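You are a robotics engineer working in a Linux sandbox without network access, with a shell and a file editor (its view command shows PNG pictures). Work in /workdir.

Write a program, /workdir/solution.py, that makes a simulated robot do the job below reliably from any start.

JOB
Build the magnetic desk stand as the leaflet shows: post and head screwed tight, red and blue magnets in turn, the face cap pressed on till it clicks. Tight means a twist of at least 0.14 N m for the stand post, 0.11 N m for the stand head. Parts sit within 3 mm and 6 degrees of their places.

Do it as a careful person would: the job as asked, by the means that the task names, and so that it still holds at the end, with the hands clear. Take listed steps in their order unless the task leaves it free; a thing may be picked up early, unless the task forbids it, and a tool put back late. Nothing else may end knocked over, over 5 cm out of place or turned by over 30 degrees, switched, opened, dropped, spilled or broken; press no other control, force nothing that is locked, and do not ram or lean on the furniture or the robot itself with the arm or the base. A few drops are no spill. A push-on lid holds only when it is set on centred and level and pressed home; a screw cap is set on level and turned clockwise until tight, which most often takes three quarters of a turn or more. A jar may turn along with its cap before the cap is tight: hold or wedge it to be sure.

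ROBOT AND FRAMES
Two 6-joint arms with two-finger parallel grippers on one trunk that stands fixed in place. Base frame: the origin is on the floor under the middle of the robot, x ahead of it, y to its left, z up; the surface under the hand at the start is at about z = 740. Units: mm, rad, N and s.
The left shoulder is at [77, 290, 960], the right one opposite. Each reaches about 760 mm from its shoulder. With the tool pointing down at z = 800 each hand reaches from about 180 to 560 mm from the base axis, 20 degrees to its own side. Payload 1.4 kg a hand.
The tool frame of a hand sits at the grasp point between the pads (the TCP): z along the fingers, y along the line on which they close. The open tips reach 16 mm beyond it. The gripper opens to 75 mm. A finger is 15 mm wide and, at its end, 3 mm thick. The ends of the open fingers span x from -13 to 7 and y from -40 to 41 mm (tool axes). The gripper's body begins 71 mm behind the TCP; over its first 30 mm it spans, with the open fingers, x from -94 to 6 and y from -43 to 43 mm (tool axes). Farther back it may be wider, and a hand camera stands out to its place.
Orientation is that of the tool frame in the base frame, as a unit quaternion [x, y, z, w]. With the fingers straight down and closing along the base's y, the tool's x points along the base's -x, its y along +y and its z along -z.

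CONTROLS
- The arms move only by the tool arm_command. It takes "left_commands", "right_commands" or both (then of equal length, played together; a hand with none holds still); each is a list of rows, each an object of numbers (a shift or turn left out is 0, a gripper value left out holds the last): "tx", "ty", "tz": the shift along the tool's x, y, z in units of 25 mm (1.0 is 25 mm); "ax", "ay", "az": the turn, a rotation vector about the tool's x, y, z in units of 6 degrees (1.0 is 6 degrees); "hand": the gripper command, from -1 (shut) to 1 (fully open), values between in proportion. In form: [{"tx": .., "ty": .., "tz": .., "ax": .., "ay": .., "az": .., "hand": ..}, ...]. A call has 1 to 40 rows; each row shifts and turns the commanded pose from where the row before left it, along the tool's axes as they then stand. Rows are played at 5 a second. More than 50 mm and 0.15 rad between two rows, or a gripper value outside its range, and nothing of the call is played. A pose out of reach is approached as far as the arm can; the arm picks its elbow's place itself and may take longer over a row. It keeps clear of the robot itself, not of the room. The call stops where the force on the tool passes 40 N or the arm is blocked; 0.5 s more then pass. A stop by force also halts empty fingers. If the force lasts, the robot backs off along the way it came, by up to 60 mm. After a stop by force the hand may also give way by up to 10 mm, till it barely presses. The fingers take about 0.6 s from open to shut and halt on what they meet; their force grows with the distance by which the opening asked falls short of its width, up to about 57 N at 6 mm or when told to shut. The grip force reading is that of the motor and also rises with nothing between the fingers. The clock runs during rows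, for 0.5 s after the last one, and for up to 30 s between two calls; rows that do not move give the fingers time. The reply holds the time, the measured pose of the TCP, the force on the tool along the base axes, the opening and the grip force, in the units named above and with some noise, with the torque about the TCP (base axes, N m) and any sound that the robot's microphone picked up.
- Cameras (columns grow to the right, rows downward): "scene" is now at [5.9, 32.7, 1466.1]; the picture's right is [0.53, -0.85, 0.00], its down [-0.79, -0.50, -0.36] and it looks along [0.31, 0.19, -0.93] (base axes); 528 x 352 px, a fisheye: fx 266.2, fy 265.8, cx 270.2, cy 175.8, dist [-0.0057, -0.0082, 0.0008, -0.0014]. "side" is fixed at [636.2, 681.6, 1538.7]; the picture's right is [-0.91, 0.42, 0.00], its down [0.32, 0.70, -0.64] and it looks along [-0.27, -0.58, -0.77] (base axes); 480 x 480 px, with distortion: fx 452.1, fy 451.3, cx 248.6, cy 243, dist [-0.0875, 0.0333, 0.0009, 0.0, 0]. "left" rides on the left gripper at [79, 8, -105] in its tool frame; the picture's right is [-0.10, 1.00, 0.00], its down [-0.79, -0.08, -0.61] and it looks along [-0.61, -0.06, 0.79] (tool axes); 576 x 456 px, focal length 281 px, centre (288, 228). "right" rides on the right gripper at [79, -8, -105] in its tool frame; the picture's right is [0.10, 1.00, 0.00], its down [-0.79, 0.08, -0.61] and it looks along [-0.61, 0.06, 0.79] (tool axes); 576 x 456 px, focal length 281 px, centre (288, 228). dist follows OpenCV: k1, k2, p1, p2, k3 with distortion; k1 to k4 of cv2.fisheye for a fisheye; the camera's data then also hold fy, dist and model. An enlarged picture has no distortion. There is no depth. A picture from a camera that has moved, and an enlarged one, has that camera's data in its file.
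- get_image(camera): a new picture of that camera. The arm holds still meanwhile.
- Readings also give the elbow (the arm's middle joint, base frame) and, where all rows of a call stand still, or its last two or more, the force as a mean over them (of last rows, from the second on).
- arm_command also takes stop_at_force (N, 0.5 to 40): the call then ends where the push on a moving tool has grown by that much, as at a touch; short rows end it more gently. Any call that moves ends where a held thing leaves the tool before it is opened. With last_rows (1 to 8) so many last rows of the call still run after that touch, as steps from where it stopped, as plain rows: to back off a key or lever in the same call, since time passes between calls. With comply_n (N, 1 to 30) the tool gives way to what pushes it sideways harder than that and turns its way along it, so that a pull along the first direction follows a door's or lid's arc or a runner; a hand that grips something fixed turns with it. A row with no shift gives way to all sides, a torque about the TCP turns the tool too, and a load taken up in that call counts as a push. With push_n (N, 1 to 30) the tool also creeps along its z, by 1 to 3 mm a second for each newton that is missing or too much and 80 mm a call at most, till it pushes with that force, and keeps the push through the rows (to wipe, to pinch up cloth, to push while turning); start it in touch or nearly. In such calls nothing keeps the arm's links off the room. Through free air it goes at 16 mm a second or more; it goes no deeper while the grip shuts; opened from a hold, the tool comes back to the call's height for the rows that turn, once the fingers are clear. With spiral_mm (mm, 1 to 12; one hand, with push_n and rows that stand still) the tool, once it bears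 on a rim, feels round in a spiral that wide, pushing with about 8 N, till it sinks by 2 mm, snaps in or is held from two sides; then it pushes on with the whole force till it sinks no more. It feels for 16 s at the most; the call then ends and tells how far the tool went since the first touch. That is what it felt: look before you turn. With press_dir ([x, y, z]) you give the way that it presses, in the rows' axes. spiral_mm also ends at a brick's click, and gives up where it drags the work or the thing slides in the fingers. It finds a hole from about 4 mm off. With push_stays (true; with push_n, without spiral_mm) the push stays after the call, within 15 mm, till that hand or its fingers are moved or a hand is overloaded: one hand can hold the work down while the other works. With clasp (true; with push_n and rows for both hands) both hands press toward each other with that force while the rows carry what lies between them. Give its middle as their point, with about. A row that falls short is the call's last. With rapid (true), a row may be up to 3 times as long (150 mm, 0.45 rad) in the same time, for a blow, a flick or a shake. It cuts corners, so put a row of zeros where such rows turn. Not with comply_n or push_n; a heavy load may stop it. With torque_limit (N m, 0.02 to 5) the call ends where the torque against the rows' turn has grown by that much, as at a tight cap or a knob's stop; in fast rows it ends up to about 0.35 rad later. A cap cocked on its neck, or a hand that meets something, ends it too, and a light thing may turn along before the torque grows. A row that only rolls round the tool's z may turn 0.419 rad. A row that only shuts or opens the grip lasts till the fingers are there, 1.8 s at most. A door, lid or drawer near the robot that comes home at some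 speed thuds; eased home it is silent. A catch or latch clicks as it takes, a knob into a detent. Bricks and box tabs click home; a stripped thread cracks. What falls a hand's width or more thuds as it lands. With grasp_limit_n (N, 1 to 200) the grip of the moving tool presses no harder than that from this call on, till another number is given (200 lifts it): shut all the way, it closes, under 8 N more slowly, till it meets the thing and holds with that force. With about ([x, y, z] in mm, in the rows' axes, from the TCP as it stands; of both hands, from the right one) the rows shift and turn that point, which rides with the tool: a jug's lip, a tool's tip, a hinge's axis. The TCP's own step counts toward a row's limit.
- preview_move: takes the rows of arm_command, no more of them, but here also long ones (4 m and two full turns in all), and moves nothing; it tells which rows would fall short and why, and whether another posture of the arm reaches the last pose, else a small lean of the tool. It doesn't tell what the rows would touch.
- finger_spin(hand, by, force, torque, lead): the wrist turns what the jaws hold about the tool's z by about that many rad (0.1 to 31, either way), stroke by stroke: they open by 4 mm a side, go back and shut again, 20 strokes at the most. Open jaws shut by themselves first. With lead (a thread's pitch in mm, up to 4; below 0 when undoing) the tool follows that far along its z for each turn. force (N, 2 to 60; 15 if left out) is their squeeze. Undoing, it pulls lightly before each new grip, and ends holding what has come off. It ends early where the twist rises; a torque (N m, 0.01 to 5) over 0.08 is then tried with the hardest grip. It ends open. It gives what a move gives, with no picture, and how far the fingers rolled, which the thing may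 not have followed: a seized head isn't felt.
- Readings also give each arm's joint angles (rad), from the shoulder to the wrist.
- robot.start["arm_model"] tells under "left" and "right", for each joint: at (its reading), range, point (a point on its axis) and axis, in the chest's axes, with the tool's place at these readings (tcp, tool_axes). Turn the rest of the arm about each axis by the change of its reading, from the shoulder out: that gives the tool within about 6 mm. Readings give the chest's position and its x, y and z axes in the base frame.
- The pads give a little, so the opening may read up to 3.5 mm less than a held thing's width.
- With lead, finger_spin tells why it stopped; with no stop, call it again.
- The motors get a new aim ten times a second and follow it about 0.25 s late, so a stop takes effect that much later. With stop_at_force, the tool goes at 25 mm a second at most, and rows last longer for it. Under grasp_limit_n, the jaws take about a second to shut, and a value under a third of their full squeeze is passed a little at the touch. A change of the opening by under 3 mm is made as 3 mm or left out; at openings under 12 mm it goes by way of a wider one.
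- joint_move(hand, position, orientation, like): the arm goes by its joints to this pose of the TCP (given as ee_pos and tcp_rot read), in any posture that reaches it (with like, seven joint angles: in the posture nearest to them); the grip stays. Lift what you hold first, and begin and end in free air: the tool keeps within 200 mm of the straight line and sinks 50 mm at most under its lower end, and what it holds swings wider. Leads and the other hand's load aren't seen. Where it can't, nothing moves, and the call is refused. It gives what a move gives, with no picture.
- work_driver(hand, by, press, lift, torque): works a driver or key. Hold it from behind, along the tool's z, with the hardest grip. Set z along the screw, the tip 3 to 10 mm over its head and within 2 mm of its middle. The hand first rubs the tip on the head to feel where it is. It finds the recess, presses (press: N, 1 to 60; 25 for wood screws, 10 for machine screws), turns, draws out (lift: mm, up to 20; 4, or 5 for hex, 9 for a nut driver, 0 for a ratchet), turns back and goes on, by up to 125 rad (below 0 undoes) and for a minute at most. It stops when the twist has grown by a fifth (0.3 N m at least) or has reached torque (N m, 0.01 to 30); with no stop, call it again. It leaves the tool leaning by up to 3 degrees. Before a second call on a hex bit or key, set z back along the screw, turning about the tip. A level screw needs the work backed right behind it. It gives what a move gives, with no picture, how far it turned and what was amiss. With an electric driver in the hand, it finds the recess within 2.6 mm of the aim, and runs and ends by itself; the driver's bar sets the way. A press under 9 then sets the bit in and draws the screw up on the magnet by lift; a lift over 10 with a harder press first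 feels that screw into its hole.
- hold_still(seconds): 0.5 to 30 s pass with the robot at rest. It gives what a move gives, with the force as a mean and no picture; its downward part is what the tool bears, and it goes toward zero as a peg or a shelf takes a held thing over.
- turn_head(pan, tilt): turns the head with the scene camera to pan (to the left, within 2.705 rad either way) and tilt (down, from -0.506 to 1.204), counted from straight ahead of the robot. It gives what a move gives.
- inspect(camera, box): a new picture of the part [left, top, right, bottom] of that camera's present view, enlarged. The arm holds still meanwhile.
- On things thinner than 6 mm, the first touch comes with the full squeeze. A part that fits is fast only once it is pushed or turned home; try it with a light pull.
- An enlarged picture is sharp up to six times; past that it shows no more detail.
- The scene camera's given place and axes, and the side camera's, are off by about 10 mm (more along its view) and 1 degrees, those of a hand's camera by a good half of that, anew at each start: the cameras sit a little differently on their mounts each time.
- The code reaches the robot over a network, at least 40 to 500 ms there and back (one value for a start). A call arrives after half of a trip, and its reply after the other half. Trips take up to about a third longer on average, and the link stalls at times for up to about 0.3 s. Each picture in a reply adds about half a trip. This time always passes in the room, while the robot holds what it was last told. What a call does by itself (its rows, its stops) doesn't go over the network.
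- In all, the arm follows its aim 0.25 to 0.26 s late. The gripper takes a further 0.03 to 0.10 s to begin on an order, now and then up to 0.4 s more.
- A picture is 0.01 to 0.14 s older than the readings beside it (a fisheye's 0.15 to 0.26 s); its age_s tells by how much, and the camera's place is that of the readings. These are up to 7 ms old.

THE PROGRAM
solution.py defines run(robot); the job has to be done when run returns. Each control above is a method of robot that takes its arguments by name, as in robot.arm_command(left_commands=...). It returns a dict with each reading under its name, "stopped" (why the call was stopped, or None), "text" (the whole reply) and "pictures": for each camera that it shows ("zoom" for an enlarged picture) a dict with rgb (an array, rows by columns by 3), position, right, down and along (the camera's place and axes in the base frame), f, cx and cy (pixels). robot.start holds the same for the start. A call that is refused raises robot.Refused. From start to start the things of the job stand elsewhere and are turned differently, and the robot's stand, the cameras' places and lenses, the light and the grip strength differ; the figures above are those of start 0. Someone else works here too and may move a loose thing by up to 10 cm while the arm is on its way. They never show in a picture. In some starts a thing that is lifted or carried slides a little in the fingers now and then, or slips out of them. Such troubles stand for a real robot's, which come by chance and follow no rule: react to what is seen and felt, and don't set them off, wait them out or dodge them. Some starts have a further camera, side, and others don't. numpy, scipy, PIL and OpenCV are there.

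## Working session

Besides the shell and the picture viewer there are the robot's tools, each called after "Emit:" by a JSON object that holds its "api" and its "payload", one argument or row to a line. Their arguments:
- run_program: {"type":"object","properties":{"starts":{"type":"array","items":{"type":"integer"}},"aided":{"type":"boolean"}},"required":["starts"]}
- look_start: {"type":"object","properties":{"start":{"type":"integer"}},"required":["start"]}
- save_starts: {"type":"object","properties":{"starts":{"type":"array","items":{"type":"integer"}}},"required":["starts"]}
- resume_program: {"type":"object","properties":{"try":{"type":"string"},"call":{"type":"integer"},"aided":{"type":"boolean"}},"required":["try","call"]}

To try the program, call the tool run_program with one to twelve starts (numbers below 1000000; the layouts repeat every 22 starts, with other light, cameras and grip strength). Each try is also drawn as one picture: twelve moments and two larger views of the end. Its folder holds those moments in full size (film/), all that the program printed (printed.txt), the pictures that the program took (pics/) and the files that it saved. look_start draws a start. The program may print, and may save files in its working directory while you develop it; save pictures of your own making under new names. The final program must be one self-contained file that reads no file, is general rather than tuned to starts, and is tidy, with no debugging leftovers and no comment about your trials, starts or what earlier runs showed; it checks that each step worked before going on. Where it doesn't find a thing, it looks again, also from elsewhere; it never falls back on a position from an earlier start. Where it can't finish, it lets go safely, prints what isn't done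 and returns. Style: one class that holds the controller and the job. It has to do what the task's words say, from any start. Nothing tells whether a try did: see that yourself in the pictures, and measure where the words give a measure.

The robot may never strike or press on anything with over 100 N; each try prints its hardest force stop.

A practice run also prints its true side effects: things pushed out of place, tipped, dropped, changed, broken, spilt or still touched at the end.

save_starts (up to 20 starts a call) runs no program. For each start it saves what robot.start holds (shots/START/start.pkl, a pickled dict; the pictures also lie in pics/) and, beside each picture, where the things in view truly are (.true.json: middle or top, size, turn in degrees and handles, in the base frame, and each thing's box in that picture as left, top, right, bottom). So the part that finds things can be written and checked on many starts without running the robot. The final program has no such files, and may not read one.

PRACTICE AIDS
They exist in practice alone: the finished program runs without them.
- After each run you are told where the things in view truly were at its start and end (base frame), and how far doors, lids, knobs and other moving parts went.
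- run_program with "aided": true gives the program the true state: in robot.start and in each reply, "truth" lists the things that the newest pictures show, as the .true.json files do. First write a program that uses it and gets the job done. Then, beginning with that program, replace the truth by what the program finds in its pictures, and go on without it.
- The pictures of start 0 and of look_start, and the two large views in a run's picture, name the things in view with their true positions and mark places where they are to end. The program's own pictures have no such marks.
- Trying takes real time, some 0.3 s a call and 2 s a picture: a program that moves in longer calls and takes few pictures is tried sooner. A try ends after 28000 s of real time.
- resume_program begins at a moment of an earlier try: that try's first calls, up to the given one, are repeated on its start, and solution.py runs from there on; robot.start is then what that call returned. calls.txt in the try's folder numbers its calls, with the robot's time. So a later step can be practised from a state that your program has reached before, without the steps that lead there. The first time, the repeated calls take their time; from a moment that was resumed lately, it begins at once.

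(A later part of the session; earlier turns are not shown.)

```bash
cd /workdir && cat src/30_ctrl.py
```

```text
class DeskStandJob:
    def __init__(self, robot):
        self.robot = robot
        self.now = robot.start
        self.aim = {hand: self.angles(hand) for hand in SIDE}
        self.rounding = {hand: np.eye(4) for hand in SIDE}      # what rounding the rows has added to the aim
        self.lag = {hand: DEAD_BAND.copy() for hand in SIDE}
        self.doubt = {hand: AIM_DOUBT.copy() for hand in SIDE}
        self.kick = {hand: np.array([KICK, KICK]) for hand in SIDE}
        self.errors = {hand: np.zeros(len(ARM_SPREAD)) for hand in SIDE}
        self.sightings = {hand: [] for hand in SIDE}
        self.lens = {hand: inverse(self.read_pose(hand)) @ self.given_pose(robot.start["pictures"][hand])
                     for hand in SIDE}
        self.optics = {name: (p["f"], np.array(p["rgb"].shape[1::-1], float)) for name, p in robot.start["pictures"].items()}
        self.out = set(SIDE)        # the hands that are not parked
        self.held = None            # the part in a hand; its "grasp" is its pose in the tool frame
        self.parts = []             # each with its "kind", its "pose" and whether it is "built" in
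        self.foot = None
        self.pallet = None
        self.leaflet = None
        self.bench = []             # the solids of the table, the pallet and the leaflet
        self.mishaps = []           # the tool's poses at which something went wrong
        self.clicked = False

    # ------------------------------------------------------------ readings

    def read_pose(self, hand):
        return frame(self.now[hand + "_ee_pos"], Rotation.from_quat(self.now[hand + "_tcp_rot"]).as_matrix())

    @staticmethod
    def given_pose(picture):
        u, _, v = np.linalg.svd(np.array([picture["right"], picture["down"], picture["along"]], float).T)
        return frame(picture["position"], u @ v)

    def angles(self, hand):
        """The joint angles, made finer with the tool's pose, since all readings are rounded."""
        q, s = self.now[hand + "_joint angles"], SIDE[hand]
        a = np.array([-s * q[0], q[1], q[3], q[4], s * (q[5] - math.pi / 2), -s * q[6]])
        T, read = forward(hand, a), self.read_pose(hand)
        weight = np.r_[[1 / 0.08] * 3, [1 / 0.001] * 3]
        J = jacobian(hand, a) * weight[:, None]
        miss = np.r_[read[:3, 3] - T[:3, 3], rot_log(read[:3, :3] @ T[:3, :3].T)] * weight
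        return a + np.linalg.solve(J.T @ J + np.eye(6) / 0.0006 ** 2, J.T @ miss)

    def tool(self, hand, a=None):
        return true_pose(hand, self.angles(hand) if a is None else a, self.errors[hand])

    def opening(self, hand):
        return self.now[hand + "_gripper_width"]

    # ------------------------------------------------------------ joint angles for a pose

    def solve(self, hand, T):
        """The angles to be read when the tool truly stands at T. They may lie beyond the joints' ranges."""
        x = self.errors[hand]
        bare = T @ inverse(nudged(np.eye(4), x[14:20]))
        a = backward(hand, turned(shifted(bare, -x[:3]), rot_exp((-x[3], -x[4], 0)), arm_base(hand)))
        return a - x[5:11] - sag(a - x[5:11], x)

    @staticmethod
    def within_reach(hand, a, margin, width=75):
        """Whether the arm can take these angles, and rise a little from there with its elbow still."""
        return (np.all(a > JOINT_LOW + margin) and np.all(a < JOINT_HIGH - margin) and
                all(body_room(hand, a + rise * np.array([0, -1, 0, 0.6, 0, 0]), width) > 0 for rise in (0, 0.2)))

    def above(self, hand, T, point, height):
        """Angles that hold a point of the tool above where T has it, with the elbow already as at T."""
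        a = np.clip(self.solve(hand, T), JOINT_LOW, JOINT_HIGH)
        return self.solve_with(hand, shifted(T, height * UP), point, ELBOW_STILL, a)

    def solve_with(self, hand, T, point, free, a=None, slide=False):
        """Angles near a that put a point of the tool where T has it, and the rest near T, by the free joints.

        With slide, the shoulder is to do the last part of the way later."""
        a = self.angles(hand) if a is None else a.copy()
        start = a.copy()
        moving = free | (SHOULDER & slide)
        weight = np.r_[10, 10, 10, 150, 150, 150]
        for _ in range(4):
            now = self.tool(hand, a)
            here = apply(now, point)
            miss = np.r_[apply(T, point) - here, rot_log(T[:3, :3] @ now[:3, :3].T)]
            J = jacobian(hand, a + self.errors[hand][5:11], here)[:, moving]
            a[moving] += np.linalg.lstsq(J * weight[:, None], miss * weight, rcond=None)[0]
        return np.clip(np.where(free, a, start), JOINT_LOW, JOINT_HIGH)

    # ------------------------------------------------------------ moving

    def play(self, hand, aims, width=None, rest=0, **options):
        """Lead the motors through a list of joint aims, one row each unless a step is too long."""
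        rows, last = [], self.aim[hand]
        for aim in aims:
            for n in itertools.count(1):
                poses = [forward(hand, last + (aim - last) * k / n) for k in range(n + 1)]
                steps = np.array([offset(A, B) for A, B in zip(poses, poses[1:])])
                if np.linalg.norm(steps[:, :3], axis=1).max() < 45 and np.linalg.norm(steps[:, 3:], axis=1).max() < 0.14:
                    break
            for A, B in zip(poses, poses[1:]):
                row = (offset(A @ self.rounding[hand], B) / ROW_GRAIN).round() * ROW_GRAIN
                self.rounding[hand] = nudged(np.eye(4), offset(B, nudged(A @ self.rounding[hand], row)))
                rows.append(dict(zip(("tx", "ty", "tz", "ax", "ay", "az"), map(float, row / ROW_UNITS))))
            last = aim
        rows += [{"tx": 0.0} for _ in range(rest)]
        if width is not None:
            rows[0]["hand"] = float(np.clip(width / 37.55 - 1, -1, 1))
        self.aim[hand] = last
        for first in range(0, len(rows), 40):
            self.now = self.robot.arm_command(**{hand + "_commands": rows[first:first + 40]}, **options)
            self.clicked |= any(sound in self.now["text"].partition("heard:")[2] for sound in ("snap", "click"))
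            if self.now["stopped"] or "out of reach" in self.now["text"]:
                self.aim[hand] = self.angles(hand)
                self.doubt[hand] = 4 * AIM_DOUBT
                raise Trouble("the arm did not get there: " + (self.now["stopped"] or "out of reach"))

    def steer(self, hand, goal, free=ALL_JOINTS, pace=30.0, width=None, touching=False):
        """Take the free joints to goal. Friction keeps each behind its aim, so aim ahead by that lag."""
        start = self.angles(hand)
        step = np.where(free & (np.abs(goal - start) > 0.2 * DEAD_BAND), goal - start, 0)
        rows = math.ceil(max(np.abs(step * (450, 450, 400, 300, 250, 250)).max() / pace, 1))
        path, still = np.linspace(start, start + step, rows + 1), self.slack(hand)
        self.play(hand, [np.where(step == 0, still, self.lead(hand, a, np.sign(step))) for a in path], width, rest=3)
        moved = self.angles(hand) - start
        if not touching and np.abs(moved).max() > 2 * DEG:
            self.note_lag(hand, np.sign(step) * (moved * np.sign(step) > 2 * DEG))

    def lead(self, hand, a, way):
        """The aim at which the joints, moving that way, come to angles a."""
        return a + way * self.lag[hand] * burden(a) - DROOP

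    def note_lag(self, hand, way):
        """The motors' aim cannot be read. Correct it and the joints' lags by where a free move has ended."""
        a, moved, doubt = self.angles(hand), way != 0, self.doubt[hand] + AIM_DOUBT / 2000
        rates = np.linalg.inv(jacobian(hand, self.aim[hand], np.array([400.0, 0, 850])))
        H = np.c_[rates, -np.diag(way * burden(a))][moved]
        expected = H @ doubt @ H.T + np.diag(SCATTER[moved] ** 2)
        limit = 2 * np.sqrt(np.diag(expected))
        gain = doubt @ H.T @ np.linalg.inv(expected)
        change = gain @ np.clip((self.lead(hand, a, way) - self.aim[hand])[moved], -limit, limit)
        self.aim[hand] = self.aim[hand] + rates @ change[:6]
        self.lag[hand] += change[6:]
        self.doubt[hand] = doubt - gain @ H @ doubt

    def slack(self, hand):
        """The aims at which the joints stay where they are and push nothing."""
        return np.r_[self.aim[hand][0], (self.angles(hand) - DROOP)[1:]]

    def trim(self, hand, T, point, within=0.3, rise=None):
        """Line a point of the tool up with T by short pulses, which move a sticking joint less than a steady pull.

        The height is set to within rise mm; without rise the point is put on the shoulder's arc through its goal."""
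        free = WRIST_JOINTS | (SHOULDER & (rise is not None))
        enough = np.array([1, (rise or 1) / 450, 1, within / 240, within / 170, 0.6 * DEG])
        for _ in range(12):
            start = self.angles(hand)
            step = self.solve_with(hand, T, point, free) - start
            if abs(step[1]) < enough[1]:
                step = self.solve_with(hand, shifted(T, self.height_over(hand, T, point) * UP * free[1]), point,
                                       WRIST_JOINTS, slide=True) - start
            way = np.sign(step) * (np.abs(step) > enough)
            if not way.any():
                return True
            want = np.minimum(np.abs(step), np.where(SHOULDER, 0.5, 1) * DEG)
            rest, side = self.slack(hand), ((way > 0).astype(int), np.arange(6))
            self.play(hand, [rest + way * burden(start) * (self.kick[hand][side] + want / KICK_GAIN), rest], rest=2)
            moved = self.angles(hand) - start
            short = np.abs(way) * want - way * moved
            self.kick[hand][side] = np.clip(self.kick[hand][side] + 0.45 * short / KICK_GAIN, 0.4 * KICK, 2 * KICK)
            crept = LIFTING_JOINTS & (way == 0) & (np.abs(moved) > 0.2 * DEG)
            if crept.any():         # a joint that was to stay has moved, so its aim is not where it was thought
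                self.doubt[hand] += AIM_DOUBT / 20
                self.note_lag(hand, np.sign(moved) * crept)
        return False

    def height_over(self, hand, T, point):
        return (apply(self.tool(hand), point) - apply(T, point))[2]

    def glide(self, hand, T, point, pace=8.0, touching=False):
        """A short move up or down with the elbow kept still."""
        self.steer(hand, self.solve_with(hand, T, point, ELBOW_STILL), ELBOW_STILL, pace, touching=touching)

    def sink(self, hand, depth):
        """Lower the tool by the shoulder alone, so that the other joints stay as they were trimmed."""
        a = self.angles(hand)
        self.steer(hand, a - SHOULDER * depth / jacobian(hand, a)[2, 1], SHOULDER, 3, touching=True)

    @staticmethod
    def pressing(hand, a, point, force):
        """The extra aim with which the joints push a point with a force (N)."""
        return force @ jacobian(hand, a, point)[:3] / 1000 / STIFFNESS

    def wiggle(self, hand, T, point, depth):
        """Lean lightly on a held part and shove it to and fro over T, harder and harder, till it has sunk by depth."""
        start = self.tool(hand)
        here = apply(start, point)
        for force in np.arange(1.5, 4.4, 0.4):
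            a = self.solve_with(hand, shifted(T, (self.height_over(hand, T, point) - 4) * UP), point, ELBOW_STILL)
            shoves = [rot_z(heading(apply(T, point) - here) + turn * DEG) @ (force, 0, 0) for turn in (0, 180, 60, 240, 120, 300)]
            pushes = np.repeat([0 * UP, *shoves, 0 * UP], 2, 0) - 2.5 * UP
            self.play(hand, [self.lead(hand, a, SHOULDER) + self.pressing(hand, a, here, push) for push in pushes], rest=1)
            if self.height_over(hand, start, point) < -depth:
                return

    def set_jaws(self, hand, width, squeeze=200):
        self.play(hand, [self.slack(hand)], width, rest=6 if width == 0 else 3, grasp_limit_n=squeeze)

    # ------------------------------------------------------------ room to move

    def obstacles(self, but=()):
        solids = list(self.bench)
        for part in self.parts:
            if part is not self.held and not any(part is p for p in but):
                solids += placed(SHAPES[part["kind"]]["solids"], part["pose"])
        return solids

    def travel(self, hand, goal, width=None):
        """Go to far joint angles, over whatever is in the way and no higher."""
        for other in self.out - {hand}:
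            self.park(other)
        self.out.add(hand)
        load = moved_balls(self.held["grasp"], part_balls(self.held["kind"])) if self.held else np.zeros((0, 4))
        solids, start, widest = self.obstacles(), self.angles(hand), max(width or 0, self.opening(hand))

        def room(a):
            balls = moved_balls(self.tool(hand, a), np.r_[arm_balls(hand, a, widest), load])
            return min(clearance(balls, solids), body_room(hand, a, widest) + 10)

        def raised(a, z):
            for _ in range(60):
                lack = z - self.tool(hand, a)[2, 3]
                if lack < 2:
                    break
                joint = 1 if body_room(hand, a, widest) > 30 and a[1] > -0.4 or a[2] < 1.2 else 2
                a = np.clip(a + min(lack / 400, 0.04) * (np.eye(6)[3] - np.eye(6)[joint]), JOINT_LOW, JOINT_HIGH - 0.06)
            return a

        def shortfall(a, b, least):
            return least - min(room(c) for c in np.linspace(a, b, int(np.abs(b - a).max() / 0.04) + 2))

        ways, level = [], max(self.tool(hand, a)[2, 3] for a in (start, goal))
        for z in level + np.arange(0, 300, 15):
            up, over = raised(start, z), raised(goal, z)
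            ways.append((max(shortfall(up, over, 15), shortfall(start, up, min(room(start) - 4, 8)),
                             shortfall(over, goal, min(room(goal) - 4, 8))), up, over))
            if ways[-1][0] < 0:
                break
        _, up, over = min(ways, key=lambda way: way[0])
        pace = 25 if self.held else 40
        for a, b in ((start, up), (up, over), (over, goal)):
            if np.abs(b - a).max() > 0.3 * DEG:
                self.steer(hand, b, pace=pace, width=width if b is not up else None)

    def park(self, hand):
        others, self.out = self.out - {hand}, {hand}
        self.travel(hand, backward(hand, frame((208, 476 * SIDE[hand], 980), tool_axes(SIDE[hand] * 50 * DEG, 0))))
        self.out = others

    # ------------------------------------------------------------ cameras

    def zoom(self, camera, box):
        return self.robot.inspect(camera=camera, box=[int(round(b)) for b in box])["pictures"]["zoom"]

    def look(self, hand, points, margin):
        """An enlarged view of some points, with margin mm around them, through the hand's camera."""
        f, size = self.optics[hand]
        camera = {"pose": self.tool(hand) @ self.lens[hand], "f": f, "centre": size / 2}
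        px = project(camera, points)
        pad = margin * f / np.linalg.norm(np.mean(points, 0) - camera["pose"][:3, 3])
        low, high = np.clip(px.min(0) - pad, 0, size), np.clip(px.max(0) + pad, 0, size)
        half = size / 2 * np.clip(((high - low) / size).max(), 1 / 6, 1)
        middle = np.clip((low + high) / 2, half, size - half)
        view = make_view(self.zoom(hand, np.r_[middle - half, middle + half]), self.tool(hand) @ self.lens[hand])
        view["hand"], view["angles"] = hand, self.angles(hand)
        return view

    def screened(self, view, *but):
        """The view, knowing what hides what: the fingers and all parts but those named."""
        view["screens"] = []
        if "hand" in view:
            tool = self.tool(view["hand"])
            view["screens"] += placed(finger_solids(self.opening(view["hand"])), tool)
        for part in self.parts:
            if not any(part is p for p in but):
                pose = tool @ part["grasp"] if part is self.held else part["pose"]
                view["screens"] += placed(SHAPES[part["kind"]]["solids"], pose)
        return view

    # ------------------------------------------------------------ calibration

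    def learn(self, view, seen, info, known, doubt):
        """Correct the arm's errors with a part that was seen at one pose and is known to be at another."""
        hand = view["hand"]
        weight = loosened(info, np.linalg.inv(spread(*doubt)))
        in_tool = inverse(self.tool(hand, view["angles"])) @ seen
        self.sightings[hand].append((view["angles"], in_tool, known, np.linalg.cholesky(weight).T))

        def misses(y):
            out = [W @ offset(known, true_pose(hand, a, y * ARM_SPREAD) @ rel) for a, rel, known, W in self.sightings[hand]]
            return np.concatenate([m / (1 + m @ m / 20) ** 0.25 for m in out] + [y])

        self.errors[hand] = ARM_SPREAD * least_squares(misses, self.errors[hand] / ARM_SPREAD, method="lm", ftol=1e-3).x
        view["pose"] = self.tool(hand) @ self.lens[hand]
        return self.tool(hand) @ in_tool

    def stance(self, hand, point, distance, swing, pitch):
        """Angles at which the hand's camera looks at a point from that far, or None."""
        yaw = heading(point - arm_base(hand)) + swing
        for more in np.arange(0, 30, 5) * DEG:
            camera = frame(R=tool_axes(yaw, pitch + more)) @ self.lens[hand]
            T = frame(point - camera[:3, 3] - distance * camera[:3, 2], tool_axes(yaw, pitch + more))
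            for _ in range(12):
                balls = moved_balls(T, arm_balls(hand, self.solve(hand, T), 60))
                if clearance(balls, self.obstacles()) > (25 if self.sightings[hand] else 50):
                    break
                T = shifted(T, 10 * UP)
            if self.within_reach(hand, self.solve(hand, T), 0.15):
                return self.solve(hand, T)
        return None

    def free_spots(self, hand, radius):
        """Places on the mat with the room around each, those handy for the hand first."""
        spots = apply(self.pallet, lattice((PALLET[0] - radius - 8, PALLET[1] - radius - 8, 0), 20))
        apart = [np.linalg.norm((spots[:, None] - part_points(p["kind"], p["pose"]))[..., :2], axis=2).min(1)
                 for p in self.parts if p is not self.held]
        apart.append(np.hypot(*(spots - self.foot["pose"][:3, 3])[:, :2].T) - 50)
        apart += [np.hypot(*(spots - apply(self.pallet, peg))[:, :2].T) - 5 for peg in PEGS]
        room = np.min(apart, 0) - radius
        reach = np.hypot(*(spots - arm_base(hand))[:, :2].T)
        order = np.argsort(np.abs(reach - 400) / 10 - np.minimum(room, 45))
        return [spots[i] for i in order if room[i] > 15]

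    def find_fingers(self, hand):
        """Find where the camera sits on its gripper, from the fingertips seen against the mat."""
        for spot in self.free_spots(hand, 40)[::5][:5]:
            a = self.stance(hand, spot, 230, 0, 0)
            if a is None:
                continue
            self.travel(hand, a, width=56)
            self.set_jaws(hand, 56)
            tool, shape = self.tool(hand), finger_shape(self.opening(hand))
            view = self.look(hand, apply(tool, np.vstack(shape["lines"])), 12)
            T, _, share = find_shape(view, shape, [tool], 16, spread(6, 6, 6, 0.6, 0.6, 0.6), deep=12)
            if share > 0.8:
                self.lens[hand] = inverse(T) @ view["pose"]
                return
        raise Trouble("the %s camera does not show its fingertips" % hand)

    def calibrate(self, hand):
        """Learn how the arm's true pose differs from its readings, by looking at the foot from several sides."""
        if self.sightings[hand]:
            return
        self.find_fingers(hand)
        self.sight_stand(hand)

    def sight_stand(self, hand):
        foot, known = self.foot, self.foot["pose"]
        points = part_points("foot", known)
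        for distance, swing, pitch, doubt in ((270, 0, 5, 60), (220, 0, 15, 15), (210, 35, 25, 15), (210, -35, 25, 15),
                                              (330, 15, -5, 10), (180, 0, 32, 8), (190, -10, 0, 8), (200, -75, 10, 10), (200, 75, 10, 10)):
            a = self.stance(hand, known[:3, 3] + 15 * UP, distance, swing * DEG, pitch * DEG)
            if a is None:
                continue
            self.travel(hand, a, width=75)
            doubt = doubt if self.sightings[hand] else 60
            view = self.screened(self.look(hand, points, doubt), foot)
            seen, info, share = find_shape(view, SHAPES["foot"], [known], doubt, spread(doubt, doubt, doubt, 5, 5, 5),
                                           deep=doubt / 3)
            if share > 0.4:
                self.learn(view, seen, info, known, SIGHTING)
        if len(self.sightings[hand]) < 4:
            self.sightings[hand] = []
            raise Trouble("the %s camera does not show the foot" % hand)
```

```bash
cd /workdir && cat src/40_survey.py
```

```text
    # ------------------------------------------------------------ taking stock

    def level_under(self, points):
        """The height of what lies under each point: the table, the mat or the stand."""
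        points = np.asarray(points, float)
        on_pallet = np.all(np.abs(apply(inverse(self.pallet), points)[..., :2]) < PALLET, axis=-1)
        level = np.where(on_pallet, MAT, TABLE)
        for part in self.parts:
            if part["built"] and part["kind"] in DECKS:
                radius, height = DECKS[part["kind"]]
                over = np.linalg.norm((points - part["pose"][:3, 3])[..., :2], axis=-1) < radius
                level = np.where(over & (points[..., 2] > part["pose"][2, 3]), part["pose"][2, 3] + height, level)
        return level

    def overview(self):
        """A sharp view of the pallet and the table around it through the head's camera."""
        self.withdraw()
        self.robot.turn_head(pan=0.0, tilt=1.0)
        self.now = self.robot.hold_still(seconds=0.5)
        whole = self.robot.get_image(camera="scene")["pictures"]["scene"]
        rough, source = unbent(whole, self.given_pose(whole))
        pallet, _ = mat_outline(rough)
        pictures = []
        for y in (-310, 0, 310):
            px = project(rough, apply(pallet, corners((-215, y - 175, -12), (280, y + 175, -12))))
            px = cv2.remap(source, px[None].astype(np.float32), None, cv2.INTER_LINEAR, borderMode=cv2.BORDER_REPLICATE)[0]
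            pictures.append(self.zoom("scene", np.r_[px.min(0).clip(0), np.minimum(px.max(0), self.optics["scene"][1])]))
        view = stitched(pictures, self.given_pose(pictures[0]), apply(pallet, corners((-215, -480, -12), (280, 480, -12))))

        pallet, mask = mat_outline(view)
        patch = {**view, "lab": 50 * blurred(np.dstack([mask] * 3), 1.0)}
        seen, _, share = fit_shape(patch, MAT_SHAPE, pallet, (pallet, spread(30, 30, 30, 3, 3, 3)), (20, 12, 8, 5, 3, 2))
        if share < 0.5:
            raise Trouble("the pallet is not seen")
        if self.pallet is None:
            self.pallet = frame((*pallet[:2, 3], MAT), rot_z(heading(seen[:3, 0])))
        view["pose"] = self.pallet @ inverse(seen) @ view["pose"]
        return view

    def find_bench(self, view):
        poses = [self.pallet @ frame((215, 30, -12), rot_z(a * DEG)) for a in np.arange(-16, 17, 1.0)]
        fits = [fit_shape(view, LEAFLET, shifted(T, shift), (shifted(T, shift), spread(9, 9, 1, 0.5, 3, 2)))
                for T, shift in scan_shape(view, LEAFLET, poses, lattice((60, 170, 0), 4), 3, 5)]
        leaflet, _, share = max(fits, key=lambda fit: fit[2])
        boxes = (((-210, -900, -300), (700, 900, -12)), ((-PALLET[0], -PALLET[1], -12), (*PALLET, 0)))
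        self.bench = [PLATFORM] + [hull(apply(self.pallet, corners(*box))) for box in boxes]
        self.bench += [prism(4, MAT, MAT + 11, *apply(self.pallet, peg)[:2]) for peg in PEGS]
        self.leaflet = apply(leaflet if share > 0.4 else poses[16], LEAFLET_BULK)
        self.bench.append(hull(self.leaflet))

    def by_colour(self, view, kind, pixel, ignored):
        """Fits of a coloured part at each patch of its colour."""
        fits = []
        for px in colour_spots(colour_mask(view, kind) & (1 - ignored), part_balls(kind)[:, 0].max() / pixel)[:6]:
            ray = view["pose"][:3, 3] + np.outer(np.arange(0, 1400, 1.0), sight(view, px))
            point = ray[np.argmax(ray[:, 2] < self.level_under(ray) + 6)] - 6 * UP
            poses = [shifted(T, point) for T in sum(rests(kind), [])]
            fits.append(find_shape(view, SHAPES[kind], poses, 3, spread(4, 4, 1, 2, 2, 20), slack=1))
        return fits

    def by_edges(self, view, kind, poses, pixel, ignored):
        """Fits of a part where the edges of some of its poses match best, anywhere on or around the pallet."""
        shape, maps = SHAPES[kind], edge_maps(view, 2) * (1 - ignored)
        places = apply(self.pallet, lattice(REGION, 3 * pixel) + (35, 0, 40))
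        places = np.r_[places, (places + 200 * UP)[self.level_under(places + 200 * UP) > self.level_under(places)]]
        places[:, 2] = self.level_under(places)
        px = project(view, places + 10 * UP).astype(int)
        shown = (px >= 0).all(1) & (px < ignored.shape[::-1]).all(1)
        side = int(70 / pixel)
        busy = np.sort([cv2.blur(m, (side, side)) for m in maps[::2]], 0)[3]
        places = places[shown][busy[px[shown, 1], px[shown, 0]] > 0.035]
        cells, guesses = np.round((places - MAT * UP) / 110) @ (1, 100, 10000), []
        for cell in np.unique(cells):
            middle = places[cells == cell].mean(0)
            guesses += best_shifts(view, maps, shape, [shifted(T, middle) for T in poses],
                                   places[cells == cell] - middle, 20 / pixel, 2)
        poses = [shifted(T, shift) for _, T, shift in sorted(guesses, key=lambda g: -g[0])[:12 * STOCK[kind]]]
        return [fit_shape(view, shape, T, (T, spread(6, 6, 4, 6, 6, 15)), (7, 5, 4, 3, 2, 2)) for T in poses]

    def spot(self, view, kind, count, pixel, ignored):
        """Up to count poses at which a wide view shows a part of this kind, outside the ignored pixels."""
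        def best(fits, least):
            found = []
            for T, _, share in sorted(fits, key=lambda fit: -fit[2]):
                apart = [np.linalg.norm(middle_of(kind, T) - middle_of(kind, P)) for P in found]
                apart += [np.linalg.norm(middle_of(kind, T) - middle_of(kind, p["pose"])) / 2 for p in self.built(kind)]
                px = np.clip(project(view, middle_of(kind, T)).astype(int)[::-1], 0, np.subtract(ignored.shape, 1))
                near = np.all(np.abs(apply(inverse(self.pallet), T[:3, 3]) - (35, 0, 0))[:2] < np.add(REGION[:2], 10))
                if share > least and min(apart, default=99) > 9 and near and not ignored[tuple(px)]:
                    found.append(T)
            return found[:count]

        if kind in COLOURS:
            return best(self.by_colour(view, kind, pixel, ignored), 0.3)
        upright, askew = rests(kind)
        fits = self.by_edges(view, kind, upright, pixel, ignored)
        if len(best(fits, CLEAR_SHARE[kind])) < count:
            fits += self.by_edges(view, kind, askew, pixel, ignored)
        return best(fits, 0.75 * CLEAR_SHARE[kind])

    def take_stock(self, view):
        """Note where the loose parts lie that a wide view shows. Those it does not show keep their last places."""
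        pixel = np.linalg.norm(on_level(view, np.array(view["lab"].shape[1::-1]) / 2, MAT) - view["pose"][:3, 3]) / view["f"]
        gaudy = np.max([colour_mask(view, colour) for colour in ("red", "blue", "ring")], 0)
        blank = (view["lab"][..., 0] < 0.5).astype(np.uint8)
        ignored = silhouette(view, self.leaflet) | patches(gaudy, pixel) | grown(blank, 4)
        for part in self.parts:
            if part["built"] and part["kind"] in COLOURS:
                ignored |= grown(silhouette(view, part_points(part["kind"], part["pose"])), 4 / pixel)
        self.screened(view, *self.loose())
        for kind, count in STOCK.items():
            count -= len(self.built(kind))
            poses = self.spot(view, kind, count, pixel, ignored) if count else []
            unseen = [p for p in self.loose(kind)
                      if all(np.linalg.norm(middle_of(kind, p["pose"]) - middle_of(kind, T)) > 25 for T in poses)]
            self.parts = [p for p in self.parts if p["built"] or p["kind"] != kind]
            charted = kind in COLOURS and "hand" not in view      # the head's camera places these more truly than an arm
            found = [{"kind": kind, "pose": self.settled(view, kind, T), "built": False, "charted": charted} for T in poses]
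            self.parts += (found + unseen)[:count]
            for T in poses if kind in ("foot", "cover", "head", "cap") else ():
                ignored |= silhouette(view, part_points(kind, T))

    def loose(self, kind=None):
        return [p for p in self.parts if not p["built"] and kind in (None, p["kind"])]

    def built(self, kind=None):
        return [p for p in self.parts if p["built"] and kind in (None, p["kind"])]

    def settled(self, view, kind, T):
        """A pose that was seen, made level if it nearly is, and moved along the line of sight till the part rests."""
        ray = middle_of(kind, T) - view["pose"][:3, 3]
        for axis in range(3 if kind == "ballast" else 1):
            if abs(T[2, 2 - axis]) > math.cos(7 * DEG):
                T = turned(T, rot_between(T[:3, 2 - axis] * np.sign(T[2, 2 - axis]), UP), middle_of(kind, T))
        if kind != "ballast" and abs(T[2, 2]) < math.sin(12 * DEG):
            T = turned(T, rot_between(T[:3, 2], T[:3, 2] * (1, 1, 0)), middle_of(kind, T))
        points = part_points(kind, T)
        inward = 5 * unit((middle_of(kind, T) - points) * (1, 1, 0))
        gap = (points[:, 2] - self.level_under(points + inward + 4 * UP)).min()
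        ray[2] = min(ray[2], -0.6 * math.hypot(*ray[:2]))
        return shifted(T, -ray * gap / ray[2]) if abs(gap) < 14 else T

    def survey(self):
        """Find the stand and the loose parts with the head's camera."""
        view = self.overview()
        if self.foot:
            with contextlib.suppress(Trouble):      # the hand's camera checks it again before it is touched
                self.see_stand(view, self.foot, 110)
        else:
            self.find_bench(view)
        self.take_stock(view)
        if not self.foot:
            if not self.loose("foot"):
                raise Trouble("the foot is not seen")
            self.foot = self.loose("foot")[0]
            self.foot["built"] = True

    def search(self, kind):
        """Look for a part that the head's camera does not show, through the hands' cameras."""
        behind = self.foot["pose"][:3, 3] + (70, 0, 0)
        looks = [(behind, hand, swing * SIDE[hand]) for swing in (-20, -50) for hand in SIDE]
        for x, y in ((130, -220), (130, 220), (-80, 0), (-80, -250), (-80, 250), (130, -400), (130, 400)):
            looks.append((apply(self.pallet, (x, y, 0)), "left" if y > 0 else "right", 0))
        for place, hand, swing in sorted(looks, key=lambda look: look[1] not in self.out):
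            a = self.stance(hand, place, 320, swing * DEG, 0)
            if a is not None:
                self.travel(hand, a, width=75)
                self.take_stock(self.look(hand, place[None], 140))
                if self.loose(kind):
                    return
        raise Trouble("no %s is found" % kind)
```

```bash
cd /workdir && cat src/50_pick.py
```

```text
    # ------------------------------------------------------------ choosing a grip

    def awkwardness(self, hand, T, width, solids):
        """How tight the room is around the tool at T and above it, how strained the arm and how poor its view."""
        a = self.solve(hand, T)
        if not self.within_reach(hand, a, 0.12, width):
            return math.inf
        balls = moved_balls(T, arm_balls(hand, a, width))
        room = gaps(np.vstack([balls + (0, 0, lift, 0) for lift in (0, 12, 30, 60, 110)]), solids)
        if room.min() < -0.5:
            return math.inf
        strain = np.maximum(np.r_[1.0 - a[2], a[2] - 2.45, np.abs(a[3:]) - (1.25, 0.9, 1.5), 3 * (T[2, 2] + 0.72)], 0)
        eye = (T @ self.lens[hand])[:3, 3]
        blind = hidden(0.35 * eye + 0.65 * apply(T, [TIPS]), eye, BODY + [s for s, r in zip(solids, room) if r < 60])[0]
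        unlucky = sum(np.linalg.norm(offset(T, P) / np.repeat((120, 0.6), 3)) < 1 for P in self.mishaps)
        return float(np.sum(np.maximum(7 - room, 0) ** 2) / 4 + 100 * strain @ strain + 2 * (a[4] ** 2 + a[5] ** 2) +
                     40 * blind + 3 * unlucky ** 2)

    def best_turn(self, hand, kind, pose, pitch, width, solids, lean=0.0):
        """The least awkward of the grips around a part at pose: its cost and its yaw.

        With lean, the part is tipped by that much about the line on which the fingers close."""
        yaws = np.arange(0, 360, 180 if kind == "ballast" else 10) * DEG
        grips = [tipped(kind, pose, yaw, lean) @ grip_pose(kind, yaw, pitch) for yaw in yaws]
        return min((self.awkwardness(hand, T, width, solids), yaw) for T, yaw in zip(grips, yaws))

    def plan(self, part, seat, leans=(0,)):
        """The best way to take a part and set it at seat."""
        kind, grip = part["kind"], GRIPS[part["kind"]]
        there = self.obstacles([part])
        best = Way(math.inf, part)
        for degrees, hand, pose in itertools.product(sorted(range(-60, 66, 5), key=lambda d: abs(d - 10)), SIDE,
                                                     namings(kind, part["pose"])):
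            pitch, cost = degrees * DEG, ((degrees - 10) / 9) ** 2 + (hand not in self.out)
            if cost < best.cost:
                here = there + placed(SHAPES[kind]["solids"], pose)
                more, yaw = self.best_turn(hand, kind, pose, pitch, grip.width + 2 * grip.play, here)
                cost += more
            for lean in np.sign(pitch) * np.radians(leans) if cost < best.cost else ():
                more, final = self.best_turn(hand, kind, seat, pitch, grip.width + 4, there, lean)
                if cost + more + 40 * lean ** 2 < best.cost:
                    turn = frame(R=rot_z(final - yaw))
                    best = Way(cost + more + 40 * lean ** 2, part, pose, hand, grip_pose(kind, yaw, pitch),
                               tipped(kind, seat, final, lean) @ turn, seat @ turn)
        return best

    def plan_relay(self, part, seat):
        """The best way to stand a part up on the mat, rated by the harder of that and of taking it on to its seat."""
        kind, best = part["kind"], Way(math.inf, part)
        hands = sorted(SIDE, key=lambda h: np.linalg.norm(seat[:3, 3] - arm_base(h)))
        for spot in (spot for hand in hands for spot in self.free_spots(hand, span_of(kind) + 8)[::9][:8]):
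            way = self.plan(part, frame(spot), LEANS.get(kind, (0,)))
            if way.cost - 25 < best.cost:       # it takes less skill than putting a part in
                cost = max(way.cost - 25, self.plan({**part, "pose": way.rest}, seat).cost)
                best = way._replace(cost=cost) if cost < best.cost else best
            if best.cost < AWKWARD:
                break
        return best

    def grip_from_above(self, part):
        """The least awkward grip across a part that has fallen over: its cost, the hand and the tool's pose."""
        kind, grip, pose = part["kind"], GRIPS[part["kind"]], part["pose"]
        under, solids = apply(pose, (0, 0, grip.middle)) - grip.middle * UP, self.obstacles()
        yaws = range(0, 360, 15 if SHAPES[kind] is MAGNET else 180)
        best = math.inf, None, None
        for slide, yaw, pitch, hand in itertools.product((0, -3, 3, -6, -8, -10, -12), yaws, range(-40, 45, 5), SIDE):
            cost = slide ** 2 / 5 + wrap(yaw, 90) ** 2 / 70 + abs(pitch) / 10
            if cost < best[0]:
                T = frame(under, rot_z(heading(pose[:3, 2]) + yaw * DEG)) @ frame((slide, 0, 0))
                T = T @ grip_pose(kind, 0, pitch * DEG, min(grip.height, grip.middle - 3.5))
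                cost += self.awkwardness(hand, T, grip.width + 2 * grip.play, solids)
                best = (cost, hand, T) if cost < best[0] else best
        return best

    def plan_shift(self, part):
        """The best way to lift a part that has fallen over as it lies, and lay it down where it can be stood up."""
        kind, grip, pose, best = part["kind"], GRIPS[part["kind"]], part["pose"], Way(math.inf, part)
        cost, hand, T = self.grip_from_above(part)
        if hand is None:
            return best
        hold, middle, solids = inverse(pose) @ T, middle_of(kind, pose), self.obstacles()
        under = np.r_[middle[:2], part_points(kind, pose)[:, 2].min()]
        for spot, turn in itertools.product(self.free_spots(hand, span_of(kind) + 30)[::9][:4], (0, 45, -45, 90, -90)):
            goal = shifted(turned(pose, rot_z(turn * DEG), middle), spot - under)
            both = cost + self.awkwardness(hand, goal @ hold, grip.width + 12, solids)
            if max(both - 25, AWKWARD) < best.cost:
                both = max(both, self.plan({**part, "pose": goal}, frame(spot), LEANS.get(kind, (0,))).cost)
                best = Way(both - 25, part, pose, hand, hold, goal, goal) if both - 25 < best.cost else best
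        return best

    def detour(self, direct, seat):
        """A way over the mat that is much less awkward than the direct way to a seat, or None."""
        way = self.plan_relay(direct.part, seat)
        if tilt_of(direct.part["pose"]) > 25 * DEG:
            shift = self.plan_shift(direct.part)
            way = shift if shift.cost < way.cost - 15 else way
        return way if way.cost < direct.cost - 15 else None

    # ------------------------------------------------------------ picking up and setting down

    def see_part(self, hand, part, doubt):
        """Measure a loose part's pose through the hand's camera. From afar it was hard to tell how a small one lies."""
        kind, shape, old = part["kind"], SHAPES[part["kind"]], part["pose"]
        under = middle_of(kind, old) * (1, 1, 0) + UP * part_points(kind, old)[:, 2].min()
        others = [shifted(T, under) for T in sum(rests(kind), []) if kind in COLOURS and doubt > 10]
        view = self.screened(self.look(hand, part_points(kind, old), doubt + 4), part)
        fits = [find_shape(view, shape, poses, doubt, spread(doubt, doubt, 4, 5, 5, 10)) for poses in ([old], others) if poses]
        seen, info, share = max(fits, key=lambda fit: fit[2] + 0.05 * (fit is fits[0]))
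        if share < 0.4:
            self.parts = [p for p in self.parts if p is not part]
            raise Trouble("the %s is not where it was" % kind)
        moved = middle_of(kind, seen) - middle_of(kind, old)
        if part.pop("charted", False) and np.linalg.norm(moved) < 7:
            seen = self.learn(view, seen, info, shifted(seen, -moved), (1.5, 1.5, 1.5, 90, 90, 90))
        rest = self.settled(view, kind, seen)
        if self.on_stand(part) or not 0 < abs(rest[2, 3] - seen[2, 3]) < 7:
            rest = seen
        elif abs(rest[2, 2]) > 0.9999:
            seen = self.learn(view, seen, info, rest, (50, 50, 0.5, 0.6, 0.6, 90))
            rest = self.settled(view, kind, seen)
            rest = fit_shape(self.screened(view, part), shape, seen, (rest, spread(9, 9, 0.6, 0.3, 0.3, 9)), (4, 3, 2))[0]
        else:
            rest = shifted(rest, (seen[:3, 3] - rest[:3, 3]) / 2)
        part["pose"] = like(kind, rest, old)

    def on_stand(self, part):
        return np.linalg.norm((part["pose"] - self.foot["pose"])[:2, 3]) < 30

    def approach(self, way):
        """Hover over a part and look at it; tells whether it lies so that the planned grip still fits."""
        part, hand = way.part, way.hand
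        kind, grip = part["kind"], GRIPS[part["kind"]]
        part["pose"] = way.pose
        self.travel(hand, self.above(hand, way.pose @ way.hold, TIPS, self.rise_over(way)), max(grip.width + 2 * grip.play, 40))
        self.see_part(hand, part, 14)
        return (np.linalg.norm(offset(way.pose, part["pose"])[3:]) < 12 * DEG and
                self.awkwardness(hand, part["pose"] @ way.hold, grip.width + 2 * grip.play, self.obstacles()) < math.inf)

    @staticmethod
    def rise_over(way):
        """How far over its grip the tool has to be for the fingertips to be well clear of the part."""
        kind, pose = way.part["kind"], way.part["pose"]
        return part_points(kind, pose)[:, 2].max() - apply(pose @ way.hold, TIPS)[2] + 20

    def pick(self, way):
        part, hand = way.part, way.hand
        kind, grip = part["kind"], GRIPS[part["kind"]]

        def goal(lift=0.0):
            return shifted(part["pose"] @ way.hold, lift * UP)

        over = self.rise_over(way) - 10
        self.steer(hand, self.above(hand, goal(), TIPS, over), pace=10, width=grip.width + 2 * grip.play)
        self.trim(hand, goal(over), TIPS, 1.2, 4.0)
        self.glide(hand, goal(2), TIPS)
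        self.see_part(hand, part, 4)
        self.trim(hand, goal(), TIPS, 0.7, 1.0)
        self.set_jaws(hand, 0, grip.squeeze)
        if not -4.5 < self.opening(hand) - grip.width < (1.5 if way.rest[2, 2] > 0.99 else 5):
            raise Trouble("the fingers did not close on the %s" % kind)
        grasp = inverse(self.tool(hand)) @ part["pose"]
        middle = apply(grasp, (0, 0, grip.middle))
        across = grasp[:3, 1] * np.sign(grasp[1, 1]) if kind == "ballast" else np.cross(grasp[:3, 2], np.cross((0, 1, 0), grasp[:3, 2]))
        part["grasp"] = shifted(turned(grasp, rot_between(across, (0, 1, 0)), middle), (0, -middle[1], 0))
        self.held = part
        self.glide(hand, shifted(self.tool(hand), (60 if self.on_stand(part) else 25) * UP), TIPS)

    def let_go(self, hand, play, rise):
        part = self.held
        part["pose"] = self.tool(hand) @ part["grasp"]
        self.play(hand, [self.slack(hand)], rest=1)
        self.set_jaws(hand, GRIPS[part["kind"]].width + 2 * play)
        self.held = None
        self.glide(hand, shifted(self.tool(hand), rise * UP), TIPS)

    def set_down(self, hand, goal, rest):
        """Put the held part on the mat at goal and let it go, to come to rest."""
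        part = self.held
        T = goal @ inverse(part["grasp"])
        self.travel(hand, self.above(hand, T, TIPS, 22))
        self.glide(hand, shifted(T, -5 * UP), TIPS, 4, touching=True)
        self.let_go(hand, 6, np.ptp(part_points(part["kind"], goal)[:, 2]) + 15)
        part["pose"] = shifted(rest, (part["pose"] - goal)[:3, 3] * (1, 1, 0))

    def examine(self, part, swing):
        """Have a closer look at a part from above."""
        place = middle_of(part["kind"], part["pose"])
        for hand in sorted(SIDE, key=lambda h: np.linalg.norm(place - arm_base(h))):
            a = self.stance(hand, place, 170, swing, 0)
            if a is not None:
                self.travel(hand, a, 75)
                return self.see_part(hand, part, 14)

    def fetch(self, step):
        """Take up a part for a step. Returns the hand, the part's guide, and its seat on that guide."""
        for swing in np.radians((0, 40, -40) * 3):
            if not self.loose(step.kind):
                self.search(step.kind)
            (guide, seat), ways = self.seat_for(step), []
            for part in sorted(self.loose(step.kind), key=lambda p: np.linalg.norm(p["pose"][:3, 3] - guide["pose"][:3, 3])):
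                if all(way.cost > 6 for way in ways):
                    ways.append(self.plan(part, guide["pose"] @ seat))
            way = min(ways, key=lambda w: w.cost)
            detours = (self.detour(w, guide["pose"] @ seat) for w in ways if w.cost == way.cost > AWKWARD)
            detour = next(filter(None, detours), None)
            if detour:
                if self.approach(detour):
                    self.pick(detour)
                    self.set_down(detour.hand, detour.goal, detour.rest)
            elif way.cost == math.inf:
                self.examine(way.part, swing)
            elif self.approach(way):
                self.pick(way)
                return way.hand, guide, inverse(guide["pose"]) @ way.goal
        raise Trouble("the %s cannot be taken" % step.kind)

    # ------------------------------------------------------------ putting in

    def see_stand(self, view, guide, doubt, but=None, leaning=False):
        """Measure a built-in part's pose. The stand is loose on the mat, so all of it is taken to have moved along.

        An arm that is leaning on the stand bends, so that the camera's height is less sure."""
        old, shown = guide["pose"], [p for p in self.built() if p is not but]
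        stand = joined([(SHAPES[p["kind"]], inverse(old) @ p["pose"]) for p in shown])
        firm = spread(1, 1, 3, 0.5, 0.5, 3) if leaning else spread(doubt / 2, doubt / 2, 0.8, 0.3, 0.3, 3)
        poses = [shifted(old, -bend * UP) for bend in ((0, 1.5, 3) if leaning else (0,))]
        pose, _, share = find_shape(self.screened(view, *shown), stand, poses, doubt, firm)
        if share < (0.7 if guide["kind"] == "head" else 0.45):
            turns = [pose @ frame(R=rot_z(a * DEG)) for a in range(-25, 31, 5)]
            other, _, more = find_shape(view, stand, turns, doubt + 8, firm)
            pose, share = (other, more) if more > share + 0.08 else (pose, share)
        if share < 0.35:
            raise Trouble("the stand is not seen")
        move = frame((*pose[:2, 3], 0), rot_z(offset(old, pose)[5])) @ frame((*-old[:2, 3], 0))
        for part in self.built():
            part["pose"] = move @ part["pose"]
        return fit_shape(self.screened(view, guide), SHAPES[guide["kind"]], pose,
                         (pose, spread(0.5, 0.5, 0.5, 0.2, 0.2, 1)), (3, 2))[0]

    def watch(self, hand, guide, seat, doubt, leaning=False):
        """Look at the held part and at the part it goes onto. Returns the seat, given on that part, as it is seen."""
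        part = self.held
        shape, held = SHAPES[part["kind"]], self.tool(hand) @ part["grasp"]
        points = np.r_[part_points(part["kind"], held), part_points(guide["kind"], guide["pose"])]
        view = self.screened(self.look(hand, points[np.abs(points[:, 2] - held[2, 3]) < 70], 4), part)
        turn = np.kron(np.eye(2), part["grasp"][:3, :3])
        seen, _, share = find_shape(view, shape, [held], doubt, turn.T @ spread(1.0, 0.3, 0.7, 0.7, 2, 0.7) @ turn)
        slid, _, more = find_shape(view, shape, [held], 8, turn.T @ spread(4, 0.3, 4, 1, 8, 1) @ turn, deep=6)
        if max(share, more) < 0.35:
            raise Trouble("the %s is not seen in the hand" % part["kind"])
        part["grasp"] = inverse(self.tool(hand)) @ (slid if more > share + 0.08 else seen)
        return self.see_stand(view, guide, doubt + 5, leaning=leaning) @ seat

    def insert(self, hand, step, guide, seat):
        """Lower the held part into or onto its guide, till it is in by more than a chamfer."""
        part = self.held
        at = guide["pose"] @ seat

        def goal(height, aside=0.0):
            away = unit((at[:3, 3] - (self.tool(hand) @ self.lens[hand])[:3, 3]) * (1, 1, 0))
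            return shifted(at @ frame((0, 0, height)) @ inverse(part["grasp"]), aside * away)

        def tip():
            return part["grasp"][:3, 3]

        self.travel(hand, self.above(hand, goal(step.entry), tip(), step.clear + 14 - step.entry))
        at = self.watch(hand, guide, seat, 6)
        stood = guide["pose"][:3, 3]
        for aside in (0, -0.8, 0.6):      # the camera judges distance least well
            self.glide(hand, goal(step.hover), tip())
            self.trim(hand, goal(step.entry), tip(), 0.6)
            at = self.watch(hand, guide, seat, 2)
            self.trim(hand, goal(step.entry - 0.5, aside), tip(), 0.25)
            self.sink(hand, self.height_over(hand, goal(step.entry - 9), tip()))
            for _ in range(3):
                at = self.watch(hand, guide, seat, 2, leaning=True)
                height = self.height_over(hand, goal(0), tip())
                if height < step.inside and np.linalg.norm(offset(at, self.tool(hand) @ part["grasp"])[:2]) < step.inside + 1:
                    return at
                self.wiggle(hand, goal(0), tip(), max(height - step.inside + 0.5, 1.6))
                if self.height_over(hand, goal(0), tip()) > max(height - 1.5, step.inside):
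                    break
            self.glide(hand, shifted(self.tool(hand), (22 + max(step.entry - height, 0)) * UP), TIPS)
            if np.linalg.norm(guide["pose"][:3, 3] - stood) > 12:
                break
        raise Trouble("the %s does not go in" % part["kind"])

    def seat_for(self, step):
        count = len(self.built(step.kind))
        x, y = 0, 0
        if step.kind == "ballast":
            x = (23, -23)[count]
        elif step.kind in ("red", "blue"):
            x, y = POCKETS[2 * count + (step.kind == "blue")]
        return self.built(step.guide)[0], frame((x, y, step.height))

    def sits(self, hand, part, guide, seat, within=2.0):
        """Tell whether a part that was let go has come to lie in its seat."""
        kind, shape = part["kind"], SHAPES[part["kind"]]
        part["pose"] = guide["pose"] @ seat
        points = np.r_[part_points(kind, part["pose"]), part_points(guide["kind"], guide["pose"])]
        view = self.look(hand, points[np.abs(points[:, 2] - part["pose"][2, 3]) < 70], 6)
        at = self.see_stand(view, guide, 7, part) @ seat
        poses = [at @ frame((0, 0, rise)) for rise in (0, 3, 6, 9)]
        fits = [fit_shape(self.screened(view, part), shape, T, (T, spread(1, 1, 1.5, 2, 2, 5)), (7, 5, 3, 2)) for T in poses]
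        seen, _, share = max(fits, key=lambda fit: fit[2] + 0.04 * (fit is fits[0]))
        askew, _, more = find_shape(view, shape, poses[1:2], 10, spread(6, 6, 4, 10, 10, 10))
        seen, share = (askew, more) if more > share + 0.15 else (seen, share)
        part["pose"] = guide["pose"] @ seat @ inverse(at) @ seen
        miss, ray = seen[:3, 3] - at[:3, 3], unit(at[:3, 3] - view["pose"][:3, 3])
        return share > 0.4 and np.linalg.norm(miss - 0.7 * ray * (miss @ ray)) < within and tilt_of(inverse(at) @ seen) < 5 * DEG

    def confirm(self, hand, part, guide, seat, within=2.0):
        """Make sure that a part is in its seat; if it does not seem so, look again from other sides."""
        for swing in (None, 35, -35):
            a = swing and self.stance(hand, (guide["pose"] @ seat)[:3, 3], 170, swing * DEG, 15 * DEG)
            if a is not None:
                self.travel(hand, a, 60)
            if self.sits(hand, part, guide, seat, within):
                return
        raise Trouble("the %s does not sit right" % part["kind"])

    def place(self, step):
        hand, guide, seat = self.fetch(step)
        part, self.clicked = self.held, False
        at = self.insert(hand, step, guide, seat)
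        self.glide(hand, at @ frame((0, 0, -3)) @ inverse(part["grasp"]), part["grasp"][:3, 3], 4, touching=True)
        self.let_go(hand, 4, 25)
        self.confirm(hand, part, guide, seat, 2 if step.kind in COLOURS else 2.6)
        part["built"] = True
```

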